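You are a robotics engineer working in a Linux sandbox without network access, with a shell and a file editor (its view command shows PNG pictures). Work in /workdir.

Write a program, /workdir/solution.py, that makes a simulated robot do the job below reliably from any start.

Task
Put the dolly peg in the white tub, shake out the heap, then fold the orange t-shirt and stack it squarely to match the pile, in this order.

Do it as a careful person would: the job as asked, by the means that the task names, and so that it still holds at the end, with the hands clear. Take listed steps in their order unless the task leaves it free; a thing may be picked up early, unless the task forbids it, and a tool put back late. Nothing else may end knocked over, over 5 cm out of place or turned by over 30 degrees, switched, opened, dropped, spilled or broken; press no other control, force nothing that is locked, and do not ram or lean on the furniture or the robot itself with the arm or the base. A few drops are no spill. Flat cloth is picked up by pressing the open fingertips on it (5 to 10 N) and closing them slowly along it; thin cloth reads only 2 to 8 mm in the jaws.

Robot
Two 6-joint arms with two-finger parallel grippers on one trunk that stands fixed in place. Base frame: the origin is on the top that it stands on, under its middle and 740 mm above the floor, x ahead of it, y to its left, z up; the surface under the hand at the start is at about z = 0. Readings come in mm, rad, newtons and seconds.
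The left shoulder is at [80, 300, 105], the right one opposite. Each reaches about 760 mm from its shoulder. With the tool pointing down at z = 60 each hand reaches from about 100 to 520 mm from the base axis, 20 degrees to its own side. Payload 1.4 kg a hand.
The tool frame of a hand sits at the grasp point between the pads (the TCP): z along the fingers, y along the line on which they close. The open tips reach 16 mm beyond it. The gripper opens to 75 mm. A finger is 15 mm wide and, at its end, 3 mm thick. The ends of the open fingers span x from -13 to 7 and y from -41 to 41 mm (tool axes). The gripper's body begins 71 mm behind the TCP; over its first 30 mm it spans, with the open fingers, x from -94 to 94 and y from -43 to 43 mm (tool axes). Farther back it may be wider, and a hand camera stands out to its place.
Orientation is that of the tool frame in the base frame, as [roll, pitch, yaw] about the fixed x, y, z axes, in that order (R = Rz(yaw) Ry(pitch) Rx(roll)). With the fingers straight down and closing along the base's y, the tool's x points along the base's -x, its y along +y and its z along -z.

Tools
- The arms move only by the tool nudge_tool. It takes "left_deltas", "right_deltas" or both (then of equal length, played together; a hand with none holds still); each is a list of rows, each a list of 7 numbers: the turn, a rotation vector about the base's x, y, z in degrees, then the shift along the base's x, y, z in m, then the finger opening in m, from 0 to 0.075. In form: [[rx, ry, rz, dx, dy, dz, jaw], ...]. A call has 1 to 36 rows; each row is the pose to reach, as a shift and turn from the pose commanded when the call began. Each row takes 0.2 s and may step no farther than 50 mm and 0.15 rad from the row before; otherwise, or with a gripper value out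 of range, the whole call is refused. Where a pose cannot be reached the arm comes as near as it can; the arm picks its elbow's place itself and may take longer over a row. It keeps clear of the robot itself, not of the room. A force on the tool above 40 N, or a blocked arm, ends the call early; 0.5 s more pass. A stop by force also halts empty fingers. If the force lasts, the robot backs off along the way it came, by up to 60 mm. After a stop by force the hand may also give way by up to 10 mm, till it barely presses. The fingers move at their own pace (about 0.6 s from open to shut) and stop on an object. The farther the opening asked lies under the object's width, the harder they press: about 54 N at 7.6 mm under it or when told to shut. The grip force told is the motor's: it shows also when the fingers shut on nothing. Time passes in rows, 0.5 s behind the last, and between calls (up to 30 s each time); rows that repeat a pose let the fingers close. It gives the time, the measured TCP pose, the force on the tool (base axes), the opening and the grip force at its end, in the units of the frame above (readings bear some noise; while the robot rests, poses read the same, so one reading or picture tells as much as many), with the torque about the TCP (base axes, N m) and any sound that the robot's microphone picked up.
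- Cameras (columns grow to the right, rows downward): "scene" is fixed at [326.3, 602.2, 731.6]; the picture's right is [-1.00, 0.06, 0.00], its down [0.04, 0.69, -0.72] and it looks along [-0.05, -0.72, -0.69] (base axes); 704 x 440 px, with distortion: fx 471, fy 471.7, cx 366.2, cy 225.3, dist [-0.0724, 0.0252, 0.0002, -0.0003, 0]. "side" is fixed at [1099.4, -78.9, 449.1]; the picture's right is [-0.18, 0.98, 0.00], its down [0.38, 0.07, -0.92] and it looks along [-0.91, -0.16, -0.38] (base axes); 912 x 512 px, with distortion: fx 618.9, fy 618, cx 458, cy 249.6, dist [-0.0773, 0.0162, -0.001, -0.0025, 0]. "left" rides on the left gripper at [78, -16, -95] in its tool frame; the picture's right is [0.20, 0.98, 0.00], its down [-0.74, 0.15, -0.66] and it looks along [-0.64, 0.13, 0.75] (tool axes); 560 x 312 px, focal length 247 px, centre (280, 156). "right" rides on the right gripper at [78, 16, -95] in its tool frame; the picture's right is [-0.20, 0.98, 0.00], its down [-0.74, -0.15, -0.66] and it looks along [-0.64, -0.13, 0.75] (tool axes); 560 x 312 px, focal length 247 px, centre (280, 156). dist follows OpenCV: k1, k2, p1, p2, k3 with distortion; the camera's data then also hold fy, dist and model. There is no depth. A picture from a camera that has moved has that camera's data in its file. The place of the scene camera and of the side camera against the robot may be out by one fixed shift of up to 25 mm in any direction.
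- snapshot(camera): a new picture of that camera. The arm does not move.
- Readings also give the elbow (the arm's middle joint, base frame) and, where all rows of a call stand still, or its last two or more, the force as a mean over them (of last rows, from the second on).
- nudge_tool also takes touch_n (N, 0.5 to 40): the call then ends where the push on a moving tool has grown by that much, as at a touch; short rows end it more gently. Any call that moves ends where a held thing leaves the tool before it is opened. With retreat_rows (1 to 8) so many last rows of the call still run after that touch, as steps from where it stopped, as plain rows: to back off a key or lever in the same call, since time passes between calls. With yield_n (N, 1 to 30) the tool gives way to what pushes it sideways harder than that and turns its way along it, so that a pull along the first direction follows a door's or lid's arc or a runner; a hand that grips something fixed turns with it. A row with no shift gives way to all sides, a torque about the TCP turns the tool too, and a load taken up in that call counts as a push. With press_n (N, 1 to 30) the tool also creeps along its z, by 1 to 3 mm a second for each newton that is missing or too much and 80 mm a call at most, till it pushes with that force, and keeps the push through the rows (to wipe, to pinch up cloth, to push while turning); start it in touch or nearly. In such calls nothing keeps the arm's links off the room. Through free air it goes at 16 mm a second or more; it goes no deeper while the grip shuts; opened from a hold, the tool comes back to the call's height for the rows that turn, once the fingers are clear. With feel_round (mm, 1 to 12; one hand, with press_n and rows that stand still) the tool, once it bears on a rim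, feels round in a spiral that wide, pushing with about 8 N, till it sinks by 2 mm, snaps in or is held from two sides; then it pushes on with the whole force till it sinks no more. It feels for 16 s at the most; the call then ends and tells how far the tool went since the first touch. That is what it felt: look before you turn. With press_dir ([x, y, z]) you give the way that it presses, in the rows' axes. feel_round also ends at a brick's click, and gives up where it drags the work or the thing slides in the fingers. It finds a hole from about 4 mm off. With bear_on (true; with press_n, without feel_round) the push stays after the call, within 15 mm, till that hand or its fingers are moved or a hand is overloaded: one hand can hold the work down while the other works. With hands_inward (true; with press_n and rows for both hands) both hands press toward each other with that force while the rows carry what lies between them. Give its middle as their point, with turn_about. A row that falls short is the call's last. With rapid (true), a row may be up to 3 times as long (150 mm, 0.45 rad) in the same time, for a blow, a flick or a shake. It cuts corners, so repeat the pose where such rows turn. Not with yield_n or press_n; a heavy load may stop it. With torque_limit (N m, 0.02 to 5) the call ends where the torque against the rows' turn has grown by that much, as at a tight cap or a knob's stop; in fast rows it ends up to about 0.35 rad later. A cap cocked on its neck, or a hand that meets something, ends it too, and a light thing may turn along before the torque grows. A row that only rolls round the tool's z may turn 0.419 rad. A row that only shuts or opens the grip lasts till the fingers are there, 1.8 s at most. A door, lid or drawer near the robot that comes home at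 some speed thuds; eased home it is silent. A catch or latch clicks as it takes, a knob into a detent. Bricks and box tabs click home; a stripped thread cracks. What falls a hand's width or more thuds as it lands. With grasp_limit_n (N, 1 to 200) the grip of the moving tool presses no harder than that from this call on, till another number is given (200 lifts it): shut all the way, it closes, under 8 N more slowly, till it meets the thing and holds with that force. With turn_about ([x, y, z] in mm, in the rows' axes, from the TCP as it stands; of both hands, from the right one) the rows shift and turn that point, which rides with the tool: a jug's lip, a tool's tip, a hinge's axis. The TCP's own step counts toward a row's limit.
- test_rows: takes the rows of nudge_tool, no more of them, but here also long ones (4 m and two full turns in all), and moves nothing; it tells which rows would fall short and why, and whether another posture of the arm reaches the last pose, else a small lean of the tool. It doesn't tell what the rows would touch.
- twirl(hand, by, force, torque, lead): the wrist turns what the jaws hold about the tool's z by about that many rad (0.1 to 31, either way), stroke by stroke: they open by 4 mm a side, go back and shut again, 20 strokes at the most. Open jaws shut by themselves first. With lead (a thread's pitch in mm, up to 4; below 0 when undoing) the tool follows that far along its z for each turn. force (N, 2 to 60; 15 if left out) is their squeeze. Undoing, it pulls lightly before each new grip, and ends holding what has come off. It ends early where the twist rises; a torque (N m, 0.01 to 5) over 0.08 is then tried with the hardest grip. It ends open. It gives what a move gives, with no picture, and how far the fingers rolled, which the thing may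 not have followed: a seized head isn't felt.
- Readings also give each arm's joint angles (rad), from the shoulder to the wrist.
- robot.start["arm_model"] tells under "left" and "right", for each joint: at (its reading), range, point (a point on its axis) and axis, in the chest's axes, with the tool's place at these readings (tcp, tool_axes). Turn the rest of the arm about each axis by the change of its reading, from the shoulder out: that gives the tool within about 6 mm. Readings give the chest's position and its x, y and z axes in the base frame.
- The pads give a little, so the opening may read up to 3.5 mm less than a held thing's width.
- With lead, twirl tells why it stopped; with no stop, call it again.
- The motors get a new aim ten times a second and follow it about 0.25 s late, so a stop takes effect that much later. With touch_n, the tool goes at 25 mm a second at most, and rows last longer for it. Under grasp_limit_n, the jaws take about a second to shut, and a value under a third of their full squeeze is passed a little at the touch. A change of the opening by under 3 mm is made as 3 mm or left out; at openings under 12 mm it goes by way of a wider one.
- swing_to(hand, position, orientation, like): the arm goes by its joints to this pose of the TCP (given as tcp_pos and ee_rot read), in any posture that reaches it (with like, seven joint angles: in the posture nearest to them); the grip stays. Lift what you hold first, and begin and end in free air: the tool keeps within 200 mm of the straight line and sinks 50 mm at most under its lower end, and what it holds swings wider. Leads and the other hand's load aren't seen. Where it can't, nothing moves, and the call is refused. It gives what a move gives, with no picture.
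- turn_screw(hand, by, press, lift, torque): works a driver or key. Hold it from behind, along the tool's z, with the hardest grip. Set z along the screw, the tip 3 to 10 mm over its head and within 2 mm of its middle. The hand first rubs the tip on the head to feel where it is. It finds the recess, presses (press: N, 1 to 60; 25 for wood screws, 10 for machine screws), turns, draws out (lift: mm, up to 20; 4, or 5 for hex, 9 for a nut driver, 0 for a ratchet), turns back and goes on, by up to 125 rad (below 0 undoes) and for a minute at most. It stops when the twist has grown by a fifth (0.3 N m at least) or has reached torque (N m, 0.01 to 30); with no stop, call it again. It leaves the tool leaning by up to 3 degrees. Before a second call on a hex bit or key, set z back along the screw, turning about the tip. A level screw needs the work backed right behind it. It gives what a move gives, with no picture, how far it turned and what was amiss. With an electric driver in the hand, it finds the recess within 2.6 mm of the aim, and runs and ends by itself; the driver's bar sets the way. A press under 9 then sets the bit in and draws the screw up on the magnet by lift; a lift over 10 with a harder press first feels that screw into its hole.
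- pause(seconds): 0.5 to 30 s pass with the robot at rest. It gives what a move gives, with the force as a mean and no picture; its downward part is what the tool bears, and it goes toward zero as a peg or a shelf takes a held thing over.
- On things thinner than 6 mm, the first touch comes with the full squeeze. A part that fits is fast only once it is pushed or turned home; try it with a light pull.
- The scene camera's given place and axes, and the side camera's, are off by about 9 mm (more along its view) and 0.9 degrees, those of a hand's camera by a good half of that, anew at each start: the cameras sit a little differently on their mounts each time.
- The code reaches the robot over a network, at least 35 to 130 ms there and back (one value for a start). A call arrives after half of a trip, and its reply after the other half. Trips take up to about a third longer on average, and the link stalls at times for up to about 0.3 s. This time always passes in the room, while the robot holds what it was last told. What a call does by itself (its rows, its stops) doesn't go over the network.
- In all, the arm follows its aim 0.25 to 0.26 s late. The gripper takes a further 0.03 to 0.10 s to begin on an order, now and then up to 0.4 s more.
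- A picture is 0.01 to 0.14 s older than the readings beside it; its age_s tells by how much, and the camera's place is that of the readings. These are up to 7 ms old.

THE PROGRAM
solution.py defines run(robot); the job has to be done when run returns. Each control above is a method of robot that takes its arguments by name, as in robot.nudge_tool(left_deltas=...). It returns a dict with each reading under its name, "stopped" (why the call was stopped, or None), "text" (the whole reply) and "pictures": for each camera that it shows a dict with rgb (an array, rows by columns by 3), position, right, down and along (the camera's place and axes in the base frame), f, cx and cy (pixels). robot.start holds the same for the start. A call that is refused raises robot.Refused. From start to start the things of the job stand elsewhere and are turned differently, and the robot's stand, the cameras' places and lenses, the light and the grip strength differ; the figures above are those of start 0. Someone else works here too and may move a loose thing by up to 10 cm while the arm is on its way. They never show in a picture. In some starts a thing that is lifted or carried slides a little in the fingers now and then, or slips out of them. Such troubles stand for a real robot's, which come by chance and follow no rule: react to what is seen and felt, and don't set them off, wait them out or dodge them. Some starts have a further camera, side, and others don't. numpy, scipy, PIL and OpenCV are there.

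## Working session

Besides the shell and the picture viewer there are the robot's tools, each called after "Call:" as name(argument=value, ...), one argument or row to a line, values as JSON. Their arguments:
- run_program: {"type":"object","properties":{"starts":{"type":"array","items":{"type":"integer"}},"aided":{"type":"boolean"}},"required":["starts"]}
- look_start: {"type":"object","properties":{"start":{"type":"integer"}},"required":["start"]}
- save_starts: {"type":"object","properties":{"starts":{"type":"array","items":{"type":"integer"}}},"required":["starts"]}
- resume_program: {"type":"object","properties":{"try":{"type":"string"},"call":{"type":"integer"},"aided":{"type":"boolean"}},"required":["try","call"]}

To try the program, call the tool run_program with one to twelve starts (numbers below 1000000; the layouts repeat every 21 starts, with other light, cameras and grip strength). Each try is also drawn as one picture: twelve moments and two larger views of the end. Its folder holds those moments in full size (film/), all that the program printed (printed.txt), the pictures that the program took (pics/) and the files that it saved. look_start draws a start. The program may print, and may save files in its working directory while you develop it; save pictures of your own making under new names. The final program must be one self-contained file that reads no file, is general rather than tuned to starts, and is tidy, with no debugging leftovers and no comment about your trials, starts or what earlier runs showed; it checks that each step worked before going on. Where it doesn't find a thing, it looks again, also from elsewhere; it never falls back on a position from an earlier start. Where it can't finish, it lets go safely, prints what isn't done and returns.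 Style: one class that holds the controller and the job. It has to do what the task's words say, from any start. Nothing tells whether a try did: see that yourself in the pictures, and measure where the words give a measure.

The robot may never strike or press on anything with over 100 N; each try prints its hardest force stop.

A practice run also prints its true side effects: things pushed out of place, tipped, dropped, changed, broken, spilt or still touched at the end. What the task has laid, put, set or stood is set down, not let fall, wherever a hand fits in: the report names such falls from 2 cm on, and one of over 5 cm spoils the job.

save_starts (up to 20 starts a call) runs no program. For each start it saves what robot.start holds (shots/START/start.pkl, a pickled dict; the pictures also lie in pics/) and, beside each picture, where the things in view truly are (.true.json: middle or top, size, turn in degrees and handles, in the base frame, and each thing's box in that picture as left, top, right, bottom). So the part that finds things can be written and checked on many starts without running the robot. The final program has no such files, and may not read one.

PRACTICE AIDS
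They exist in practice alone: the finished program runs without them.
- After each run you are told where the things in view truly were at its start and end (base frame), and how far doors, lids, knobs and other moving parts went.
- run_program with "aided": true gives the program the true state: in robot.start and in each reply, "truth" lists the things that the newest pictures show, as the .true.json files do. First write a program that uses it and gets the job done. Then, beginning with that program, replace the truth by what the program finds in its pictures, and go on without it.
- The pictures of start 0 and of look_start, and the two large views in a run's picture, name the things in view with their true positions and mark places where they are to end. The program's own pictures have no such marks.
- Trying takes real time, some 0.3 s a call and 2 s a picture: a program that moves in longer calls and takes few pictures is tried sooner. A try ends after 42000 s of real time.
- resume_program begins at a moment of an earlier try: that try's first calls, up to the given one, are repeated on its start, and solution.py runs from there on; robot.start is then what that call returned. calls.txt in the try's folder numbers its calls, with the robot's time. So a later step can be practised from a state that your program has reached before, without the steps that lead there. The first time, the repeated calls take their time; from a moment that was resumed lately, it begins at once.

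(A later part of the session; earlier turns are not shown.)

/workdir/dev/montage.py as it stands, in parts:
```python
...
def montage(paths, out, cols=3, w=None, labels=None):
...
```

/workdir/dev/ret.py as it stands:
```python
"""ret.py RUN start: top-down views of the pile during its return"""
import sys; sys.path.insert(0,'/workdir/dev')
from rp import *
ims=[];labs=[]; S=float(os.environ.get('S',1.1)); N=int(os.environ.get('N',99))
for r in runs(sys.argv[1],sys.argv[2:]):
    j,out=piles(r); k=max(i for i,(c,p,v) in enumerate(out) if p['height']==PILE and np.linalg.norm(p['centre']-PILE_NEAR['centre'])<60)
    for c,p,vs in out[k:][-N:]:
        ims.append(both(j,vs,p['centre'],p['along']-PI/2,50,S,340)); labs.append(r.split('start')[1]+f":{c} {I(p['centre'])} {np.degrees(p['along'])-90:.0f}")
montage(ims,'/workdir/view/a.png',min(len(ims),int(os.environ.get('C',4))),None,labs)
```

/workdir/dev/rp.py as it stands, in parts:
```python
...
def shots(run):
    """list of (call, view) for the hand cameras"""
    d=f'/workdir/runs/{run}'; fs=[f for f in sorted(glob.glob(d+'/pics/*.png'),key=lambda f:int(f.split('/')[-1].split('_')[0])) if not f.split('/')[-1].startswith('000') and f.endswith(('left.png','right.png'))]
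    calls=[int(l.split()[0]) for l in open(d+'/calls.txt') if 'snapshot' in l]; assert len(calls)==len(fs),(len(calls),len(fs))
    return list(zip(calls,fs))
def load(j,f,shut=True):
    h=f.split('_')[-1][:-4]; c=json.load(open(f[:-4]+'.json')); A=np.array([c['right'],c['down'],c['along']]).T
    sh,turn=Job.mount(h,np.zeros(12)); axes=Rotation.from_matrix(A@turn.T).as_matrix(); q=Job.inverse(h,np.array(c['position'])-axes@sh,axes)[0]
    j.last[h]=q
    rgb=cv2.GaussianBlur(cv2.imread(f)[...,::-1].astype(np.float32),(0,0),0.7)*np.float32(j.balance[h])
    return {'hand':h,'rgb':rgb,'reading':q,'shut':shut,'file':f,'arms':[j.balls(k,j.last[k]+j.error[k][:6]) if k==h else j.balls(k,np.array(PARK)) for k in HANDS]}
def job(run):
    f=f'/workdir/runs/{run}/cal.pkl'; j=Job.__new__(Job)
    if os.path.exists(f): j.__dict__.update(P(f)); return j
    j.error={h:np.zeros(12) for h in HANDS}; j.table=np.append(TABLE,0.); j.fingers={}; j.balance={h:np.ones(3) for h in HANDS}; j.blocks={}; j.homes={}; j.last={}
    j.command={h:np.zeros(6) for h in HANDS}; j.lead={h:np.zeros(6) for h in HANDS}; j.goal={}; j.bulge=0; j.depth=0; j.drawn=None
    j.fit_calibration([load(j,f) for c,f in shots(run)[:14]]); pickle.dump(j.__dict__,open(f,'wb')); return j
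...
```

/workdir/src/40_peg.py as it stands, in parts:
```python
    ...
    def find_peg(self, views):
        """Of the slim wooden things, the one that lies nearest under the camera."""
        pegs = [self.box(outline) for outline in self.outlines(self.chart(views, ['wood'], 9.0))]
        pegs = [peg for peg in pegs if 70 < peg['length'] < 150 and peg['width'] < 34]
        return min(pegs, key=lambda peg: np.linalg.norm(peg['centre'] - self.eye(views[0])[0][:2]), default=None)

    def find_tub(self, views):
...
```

Call:
run_program(
  starts=[127,128,130,131,132,142,143,144,145,146,147,150],
)

```text
start 127: the program ran to its end; ended at 743 s after 503 calls; force stops 0; side effects: none; picture: runs/062_start127/film.png
truly, at the start (base frame, mm): dolly peg middle [451.0, -272.0, 9.0], turned 3.0 degrees; dolly tub top [538.0, -276.0, 4.0], turned 2.0 degrees; orange t-shirt middle [236.0, -197.0, 32.0], its own corners (two of the hem, then the upper outer ends) [[240.0, -276.0, 1.0], [231.0, -204.0, 1.0], [334.0, -148.0, 1.0], [159.0, -252.0, 1.0]], the middle of its top edge [258.0, -113.0, 5.0], 21% lying open; white tub middle [538.0, -276.0, 23.0], turned 2.0 degrees; brass thumb nut middle [554.0, 336.0, -185.0], turned -180.0 degrees; fretwork board middle [527.0, 228.0, -190.0], turned 180.0 degrees; brass thumb nut middle [608.0, 336.0, -185.0], turned -180.0 degrees; folded blue t-shirt middle [761.0, -186.0, 31.0], turned 28.0 degrees; folded white t-shirt middle [773.0, -184.0, 10.0], turned 25.0 degrees
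truly, at the end (base frame, mm): dolly peg middle [538.0, -272.0, 13.0], turned 1.0 degrees; dolly tub top [533.0, -267.0, 4.0], turned 1.0 degrees; orange t-shirt middle [770.0, -200.0, 54.0], its own corners (two of the hem, then the upper outer ends) [[737.0, -116.0, 43.0], [766.0, -120.0, 48.0], [766.0, -224.0, 45.0], [758.0, -152.0, 61.0]], the middle of its top edge [722.0, -94.0, 47.0], 30% lying open

start 128: the program ran to its end; ended at 1200 s after 807 calls; force stops 0; side effects: none; picture: runs/062_start128/film.png
truly, at the start (base frame, mm): dolly peg middle [447.0, -257.0, 9.0], turned -1.0 degrees; dolly tub top [536.0, -271.0, 4.0], turned 1.0 degrees; orange t-shirt middle [254.0, -203.0, 32.0], its own corners (two of the hem, then the upper outer ends) [[250.0, -124.0, 1.0], [259.0, -196.0, 1.0], [156.0, -252.0, 1.0], [331.0, -148.0, 1.0]], the middle of its top edge [232.0, -287.0, 5.0], 21% lying open; white tub middle [536.0, -271.0, 23.0], turned 1.0 degrees; folded blue t-shirt middle [763.0, -242.0, 31.0], turned 20.0 degrees; folded white t-shirt middle [769.0, -239.0, 10.0], turned 17.0 degrees
truly, at the end (base frame, mm): dolly peg middle [519.0, -265.0, 13.0], turned 2.0 degrees; dolly tub top [540.0, -259.0, 4.0], turned 2.0 degrees; orange t-shirt middle [761.0, -231.0, 53.0], its own corners (two of the hem, then the upper outer ends) [[680.0, -140.0, 43.0], [731.0, -147.0, 43.0], [720.0, -206.0, 43.0], [806.0, -213.0, 51.0]], the middle of its top edge [711.0, -134.0, 50.0], 28% lying open

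start 130: the program ran to its end; ended at 633 s after 416 calls; force stops 0; side effects: none; picture: runs/062_start130/film.png
truly, at the start (base frame, mm): dolly peg middle [447.0, -279.0, 9.0], turned 13.0 degrees; dolly tub top [542.0, -308.0, 4.0], turned 4.0 degrees; orange t-shirt middle [236.0, -197.0, 32.0], its own corners (two of the hem, then the upper outer ends) [[240.0, -276.0, 1.0], [231.0, -204.0, 1.0], [334.0, -148.0, 1.0], [159.0, -252.0, 1.0]], the middle of its top edge [258.0, -113.0, 5.0], 21% lying open; white tub middle [542.0, -308.0, 23.0], turned 4.0 degrees; folded blue t-shirt middle [777.0, -206.0, 31.0], turned 20.0 degrees; folded white t-shirt middle [783.0, -204.0, 10.0], turned 18.0 degrees
truly, at the end (base frame, mm): dolly peg middle [548.0, -298.0, 13.0], turned 5.0 degrees; dolly tub top [544.0, -302.0, 4.0], turned 5.0 degrees; orange t-shirt middle [779.0, -210.0, 53.0], its own corners (two of the hem, then the upper outer ends) [[691.0, -126.0, 52.0], [753.0, -135.0, 43.0], [729.0, -224.0, 43.0], [783.0, -159.0, 52.0]], the middle of its top edge [750.0, -102.0, 47.0], 28% lying open

start 131: the program ran to its end; ended at 511 s after 371 calls; force stops 0; side effects: none; picture: runs/062_start131/film.png
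truly, at the start (base frame, mm): dolly peg middle [454.0, -317.0, 9.0], turned 17.0 degrees; dolly tub top [552.0, -258.0, 4.0], turned -1.0 degrees; orange t-shirt middle [254.0, -203.0, 32.0], its own corners (two of the hem, then the upper outer ends) [[250.0, -124.0, 1.0], [259.0, -196.0, 1.0], [156.0, -252.0, 1.0], [331.0, -148.0, 1.0]], the middle of its top edge [232.0, -287.0, 5.0], 21% lying open; white tub middle [552.0, -258.0, 23.0], turned -1.0 degrees; folded blue t-shirt middle [797.0, -202.0, 31.0], turned -3.0 degrees; folded white t-shirt middle [808.0, -204.0, 10.0], turned -6.0 degrees
truly, at the end (base frame, mm): dolly peg middle [558.0, -254.0, 13.0], turned -3.0 degrees; dolly tub top [555.0, -249.0, 4.0], turned 0.0 degrees; orange t-shirt middle [799.0, -202.0, 54.0], its own corners (two of the hem, then the upper outer ends) [[771.0, -88.0, 46.0], [798.0, -118.0, 43.0], [755.0, -169.0, 43.0], [821.0, -175.0, 58.0]], the middle of its top edge [796.0, -99.0, 49.0], 27% lying open

start 132: the program ran to its end; ended at 1289 s after 828 calls; force stops 0; side effects: none; picture: runs/062_start132/film.png
truly, at the start (base frame, mm): dolly peg middle [446.0, -257.0, 9.0], turned 2.0 degrees; dolly tub top [544.0, -294.0, 4.0], turned 2.0 degrees; orange t-shirt middle [254.0, -203.0, 32.0], its own corners (two of the hem, then the upper outer ends) [[250.0, -124.0, 1.0], [259.0, -196.0, 1.0], [156.0, -252.0, 1.0], [331.0, -148.0, 1.0]], the middle of its top edge [232.0, -287.0, 5.0], 21% lying open; white tub middle [544.0, -294.0, 23.0], turned 2.0 degrees; folded blue t-shirt middle [763.0, -157.0, 31.0], turned 5.0 degrees; folded white t-shirt middle [768.0, -155.0, 10.0], turned 2.0 degrees
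truly, at the end (base frame, mm): dolly peg middle [552.0, -280.0, 13.0], turned -1.0 degrees; dolly tub top [550.0, -284.0, 4.0], turned 3.0 degrees; orange t-shirt middle [785.0, -159.0, 54.0], its own corners (two of the hem, then the upper outer ends) [[722.0, -51.0, 43.0], [778.0, -69.0, 43.0], [737.0, -127.0, 43.0], [796.0, -174.0, 58.0]], the middle of its top edge [782.0, -54.0, 49.0], 29% lying open

start 142: the program ran to its end; ended at 660 s after 439 calls; force stops 0; side effects: none; picture: runs/062_start142/film.png
truly, at the start (base frame, mm): dolly peg middle [444.0, -259.0, 9.0], turned -5.0 degrees; dolly tub top [554.0, -298.0, 4.0], turned 15.0 degrees; orange t-shirt middle [236.0, -197.0, 32.0], its own corners (two of the hem, then the upper outer ends) [[240.0, -276.0, 1.0], [231.0, -204.0, 1.0], [334.0, -148.0, 1.0], [159.0, -252.0, 1.0]], the middle of its top edge [258.0, -113.0, 5.0], 21% lying open; white tub middle [554.0, -298.0, 23.0], turned 15.0 degrees; folded blue t-shirt middle [765.0, -226.0, 31.0], turned -3.0 degrees; folded white t-shirt middle [776.0, -228.0, 10.0], turned -5.0 degrees
truly, at the end (base frame, mm): dolly peg middle [569.0, -291.0, 13.0], turned -158.0 degrees; dolly tub top [560.0, -288.0, 4.0], turned 16.0 degrees; orange t-shirt middle [777.0, -229.0, 55.0], its own corners (two of the hem, then the upper outer ends) [[771.0, -119.0, 43.0], [842.0, -145.0, 43.0], [765.0, -217.0, 45.0], [824.0, -201.0, 59.0]], the middle of its top edge [778.0, -129.0, 49.0], 28% lying open

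start 143: the program ran to its end; ended at 693 s after 480 calls; force stops 0; side effects: none; picture: runs/062_start143/film.png
truly, at the start (base frame, mm): dolly peg middle [458.0, -271.0, 9.0], turned 7.0 degrees; dolly tub top [545.0, -275.0, 4.0], turned 1.0 degrees; orange t-shirt middle [236.0, -197.0, 32.0], its own corners (two of the hem, then the upper outer ends) [[240.0, -276.0, 1.0], [231.0, -204.0, 1.0], [334.0, -148.0, 1.0], [159.0, -252.0, 1.0]], the middle of its top edge [258.0, -113.0, 5.0], 21% lying open; white tub middle [545.0, -275.0, 23.0], turned 1.0 degrees; folded blue t-shirt middle [748.0, -221.0, 31.0], turned 20.0 degrees; folded white t-shirt middle [753.0, -218.0, 10.0], turned 17.0 degrees
truly, at the end (base frame, mm): dolly peg middle [557.0, -323.0, 48.0], turned 90.0 degrees; dolly tub top [545.0, -265.0, 4.0], turned 0.0 degrees; orange t-shirt middle [750.0, -227.0, 54.0], its own corners (two of the hem, then the upper outer ends) [[709.0, -117.0, 43.0], [753.0, -131.0, 43.0], [727.0, -251.0, 48.0], [781.0, -170.0, 52.0]], the middle of its top edge [721.0, -126.0, 57.0], 28% lying open

start 144: the program ran to its end; ended at 660 s after 436 calls; force stops 0; side effects: none; picture: runs/062_start144/film.png
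truly, at the start (base frame, mm): dolly peg middle [450.0, -252.0, 9.0], turned 2.0 degrees; dolly tub top [542.0, -285.0, 4.0], turned -6.0 degrees; orange t-shirt middle [236.0, -197.0, 32.0], its own corners (two of the hem, then the upper outer ends) [[240.0, -276.0, 1.0], [231.0, -204.0, 1.0], [334.0, -148.0, 1.0], [159.0, -252.0, 1.0]], the middle of its top edge [258.0, -113.0, 5.0], 21% lying open; white tub middle [542.0, -285.0, 23.0], turned -6.0 degrees; folded blue t-shirt middle [770.0, -180.0, 31.0], turned 14.0 degrees; folded white t-shirt middle [772.0, -178.0, 10.0], turned 11.0 degrees
truly, at the end (base frame, mm): dolly peg middle [545.0, -275.0, 13.0], turned -10.0 degrees; dolly tub top [542.0, -272.0, 4.0], turned -6.0 degrees; orange t-shirt middle [771.0, -177.0, 55.0], its own corners (two of the hem, then the upper outer ends) [[743.0, -84.0, 46.0], [767.0, -86.0, 43.0], [811.0, -150.0, 47.0], [791.0, -119.0, 60.0]], the middle of its top edge [745.0, -73.0, 47.0], 26% lying open

start 145: the program ran to its end; ended at 539 s after 365 calls; force stops 0; side effects: none; picture: runs/062_start145/film.png
truly, at the start (base frame, mm): dolly peg middle [450.0, -277.0, 9.0], turned 3.0 degrees; dolly tub top [542.0, -281.0, 4.0], turned -7.0 degrees; orange t-shirt middle [254.0, -203.0, 32.0], its own corners (two of the hem, then the upper outer ends) [[250.0, -124.0, 1.0], [259.0, -196.0, 1.0], [156.0, -252.0, 1.0], [331.0, -148.0, 1.0]], the middle of its top edge [232.0, -287.0, 5.0], 21% lying open; white tub middle [542.0, -281.0, 23.0], turned -7.0 degrees; folded blue t-shirt middle [756.0, -229.0, 31.0], turned -7.0 degrees; folded white t-shirt middle [770.0, -232.0, 10.0], turned -9.0 degrees
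truly, at the end (base frame, mm): dolly peg middle [551.0, -270.0, 13.0], turned -9.0 degrees; dolly tub top [548.0, -273.0, 4.0], turned -6.0 degrees; orange t-shirt middle [749.0, -212.0, 54.0], its own corners (two of the hem, then the upper outer ends) [[764.0, -137.0, 44.0], [833.0, -107.0, 31.0], [721.0, -158.0, 43.0], [776.0, -205.0, 54.0]], the middle of its top edge [746.0, -107.0, 44.0], 27% lying open

start 146: the program ran to its end; ended at 563 s after 374 calls; force stops 0; side effects: none; picture: runs/062_start146/film.png
truly, at the start (base frame, mm): dolly peg middle [435.0, -228.0, 9.0], turned -7.0 degrees; dolly tub top [549.0, -244.0, 4.0], turned 3.0 degrees; orange t-shirt middle [254.0, -203.0, 32.0], its own corners (two of the hem, then the upper outer ends) [[250.0, -124.0, 1.0], [259.0, -196.0, 1.0], [156.0, -252.0, 1.0], [331.0, -148.0, 1.0]], the middle of its top edge [232.0, -287.0, 5.0], 21% lying open; white tub middle [549.0, -244.0, 23.0], turned 3.0 degrees; folded blue t-shirt middle [800.0, -194.0, 31.0], turned 35.0 degrees; folded white t-shirt middle [811.0, -192.0, 10.0], turned 33.0 degrees
truly, at the end (base frame, mm): dolly peg middle [553.0, -234.0, 13.0], turned -179.0 degrees; dolly tub top [550.0, -233.0, 4.0], turned 3.0 degrees; orange t-shirt middle [812.0, -180.0, 58.0], its own corners (two of the hem, then the upper outer ends) [[762.0, -118.0, 48.0], [785.0, -107.0, 43.0], [763.0, -186.0, 42.0], [818.0, -127.0, 61.0]], the middle of its top edge [745.0, -83.0, 44.0], 28% lying open

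start 147: the program ran to its end; ended at 539 s after 376 calls; force stops 0; side effects: none; picture: runs/062_start147/film.png
truly, at the start (base frame, mm): dolly peg middle [442.0, -236.0, 9.0], turned -20.0 degrees; dolly tub top [552.0, -265.0, 4.0], turned -1.0 degrees; orange t-shirt middle [254.0, -203.0, 32.0], its own corners (two of the hem, then the upper outer ends) [[250.0, -124.0, 1.0], [259.0, -196.0, 1.0], [156.0, -252.0, 1.0], [331.0, -148.0, 1.0]], the middle of its top edge [232.0, -287.0, 5.0], 21% lying open; white tub middle [552.0, -265.0, 23.0], turned -1.0 degrees; folded blue t-shirt middle [807.0, -180.0, 31.0], turned -5.0 degrees; folded white t-shirt middle [819.0, -182.0, 10.0], turned -7.0 degrees
truly, at the end (base frame, mm): dolly peg middle [559.0, -259.0, 13.0], turned 179.0 degrees; dolly tub top [555.0, -253.0, 4.0], turned 0.0 degrees; orange t-shirt middle [812.0, -182.0, 59.0], its own corners (two of the hem, then the upper outer ends) [[812.0, -102.0, 54.0], [814.0, -94.0, 46.0], [781.0, -142.0, 43.0], [848.0, -168.0, 69.0]], the middle of its top edge [830.0, -63.0, 46.0], 26% lying open

start 150: the program ran to its end; ended at 567 s after 390 calls; force stops 0; side effects: none; picture: runs/062_start150/film.png
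truly, at the start (base frame, mm): dolly peg middle [444.0, -224.0, 9.0], turned 10.0 degrees; dolly tub top [545.0, -240.0, 4.0], turned -1.0 degrees; orange t-shirt middle [254.0, -203.0, 32.0], its own corners (two of the hem, then the upper outer ends) [[250.0, -124.0, 1.0], [259.0, -196.0, 1.0], [156.0, -252.0, 1.0], [331.0, -148.0, 1.0]], the middle of its top edge [232.0, -287.0, 5.0], 21% lying open; white tub middle [545.0, -240.0, 23.0], turned -1.0 degrees; folded blue t-shirt middle [812.0, -163.0, 31.0], turned 30.0 degrees
truly, at the end (base frame, mm): dolly peg middle [559.0, -229.0, 13.0], turned 0.0 degrees; dolly tub top [552.0, -234.0, 4.0], turned 0.0 degrees; orange t-shirt middle [816.0, -158.0, 55.0], its own corners (two of the hem, then the upper outer ends) [[733.0, -83.0, 44.0], [787.0, -67.0, 43.0], [773.0, -148.0, 43.0], [833.0, -139.0, 53.0]], the middle of its top edge [756.0, -69.0, 47.0], 28% lying open
```

```bash
cd /workdir; cat runs/062_*/printed.txt; S=1.05 C=5 python3 dev/pk2.py 062; cp view/a.png view/pk.png; N=1 python3 dev/ret.py 062; cp view/a.png view/ret.png
```

```text
062_start127 403 min (-102,-128) max (97,109) size (199,237) pile (186,219)
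062_start128 259 min (-86,-130) max (95,106) size (180,237) pile (186,222)
062_start128 709 min (-97,-112) max (101,112) size (198,224) pile (184,222)
062_start130 320 min (-93,-119) max (95,105) size (188,224) pile (186,222)
062_start131 276 min (-87,-117) max (92,103) size (180,220) pile (187,224)
062_start132 323 min (-98,-159) max (76,101) size (174,260) pile (185,219)
062_start132 734 min (-88,-109) max (110,116) size (198,225) pile (187,219)
062_start142 344 min (-88,-113) max (104,108) size (191,221) pile (185,224)
062_start143 313 min (-95,-115) max (97,104) size (192,219) pile (187,223)
062_start144 341 min (-89,-114) max (89,109) size (179,224) pile (184,220)
062_start145 270 min (-99,-107) max (86,117) size (185,223) pile (187,220)
062_start146 265 min (-94,-114) max (91,122) size (184,236) pile (186,222)
062_start147 278 min (-86,-113) max (86,114) size (172,227) pile (184,222)
062_start150 279 min (-89,-120) max (99,104) size (188,224) pile (185,221)
```

View /workdir/runs/062_start143/film.png

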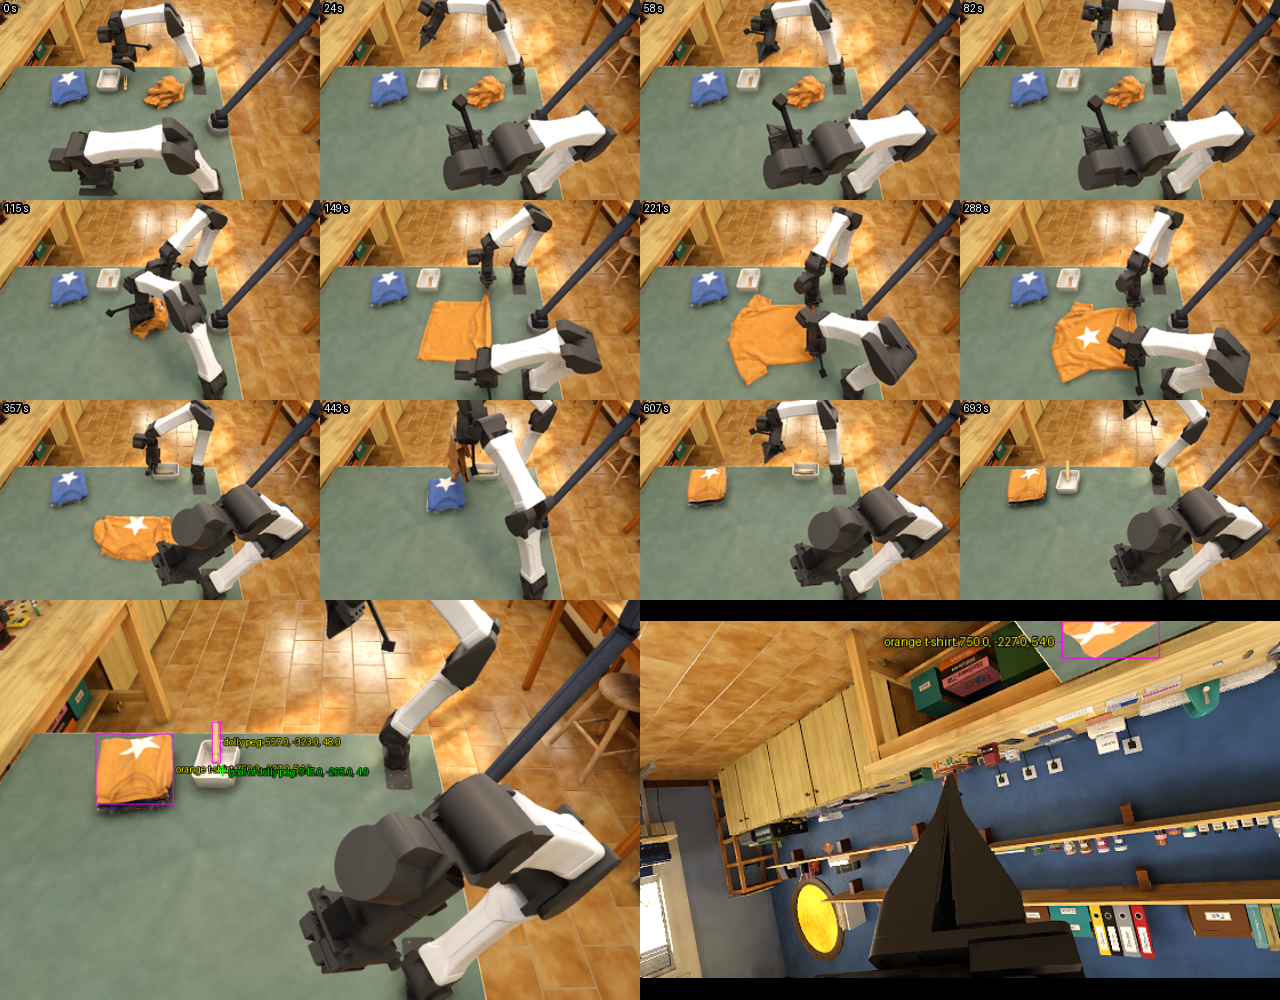

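```bash
cd /workdir; awk '$1>=425' runs/062_start143/calls.txt | tr '\n' ';'; python3 - <<'E'
import sys; sys.path.insert(0,'/workdir/dev')
from rp import *
r='062_start143'; S=[(c,f) for c,f in shots(r) if c>=415]
montage([cv2.imread(f) for c,f in S],'/workdir/view/a.png',3,None,[str(c) for c,f in S])
j=job(r)
for (c0,f0),(c1,f1) in zip(S,S[1:]):
    if c1-c0==2:
        vs=[load(j,f0),load(j,f1)]; t=j.find_tub(vs); p=j.find_peg(vs)
        print(c1,t and (I(t['centre']),round(np.degrees(t['along'])),I([t['length'],t['width']])),p and (I(p['centre']),round(np.degrees(p['along'])),I([p['length'],p['width']])))
E
```

```text
425 617.4 s snapshot;426 619.2 s nudge_tool;427 619.2 s snapshot;428 621.5 s nudge_tool;429 621.6 s snapshot;430 623.5 s nudge_tool;431 623.6 s snapshot;432 625.5 s nudge_tool;433 625.5 s snapshot;434 627.3 s nudge_tool;435 628.1 s nudge_tool;436 629.5 s nudge_tool;437 635.5 s nudge_tool;438 639.5 s nudge_tool;439 641.0 s nudge_tool;440 642.1 s nudge_tool;441 643.5 s nudge_tool;442 645.9 s nudge_tool;443 645.9 s snapshot;444 647.7 s nudge_tool;445 647.8 s snapshot;446 649.7 s nudge_tool;447 649.7 s snapshot;448 651.5 s nudge_tool;449 651.5 s snapshot;450 653.7 s nudge_tool;451 653.7 s snapshot;452 655.5 s nudge_tool;453 655.6 s snapshot;454 658.0 s nudge_tool;455 658.0 s snapshot;456 659.8 s nudge_tool;457 659.9 s snapshot;458 662.1 s nudge_tool;459 662.1 s snapshot;460 663.9 s nudge_tool;461 664.0 s snapshot;462 666.2 s nudge_tool;463 666.3 s snapshot;464 668.3 s nudge_tool;465 668.4 s snapshot;466 670.2 s nudge_tool;467 670.2 s snapshot;468 672.1 s nudge_tool;469 672.8 s nudge_tool;470 674.3 s nudge_tool;471 678.5 s nudge_tool;472 682.2 s nudge_tool;473 683.6 s nudge_tool;474 685.6 s nudge_tool;475 686.9 s nudge_tool;476 689.3 s nudge_tool;477 689.3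 s snapshot;478 691.1 s nudge_tool;479 691.1 s snapshot;480 693.4 s nudge_tool;417 None None
419 None None
421 None None
423 None None
425 None None
427 None ('(792,-195)', 69, '(92,34)')
429 ('(227,-350)', 0, '(160,102)') ('(240,-356)', 0, '(110,22)')
431 ('(226,-348)', 0, '(158,106)') ('(241,-354)', 0, '(112,22)')
433 ('(225,-347)', 0, '(160,108)') ('(240,-355)', 0, '(114,20)')
445 None None
447 None None
449 None None
451 None None
453 None None
455 None None
457 None ('(676,-179)', 99, '(98,19)')
459 None ('(676,-181)', 99, '(93,19)')
461 None None
463 ('(261,-348)', 0, '(164,106)') ('(195,-389)', 17, '(121,27)')
465 ('(261,-347)', 0, '(164,108)') ('(195,-391)', 21, '(119,29)')
467 ('(260,-354)', 7, '(159,111)') ('(216,-383)', 30, '(76,25)')
479 ('(539,-260)', 90, '(158,116)') ('(553,-333)', 93, '(121,28)')
```

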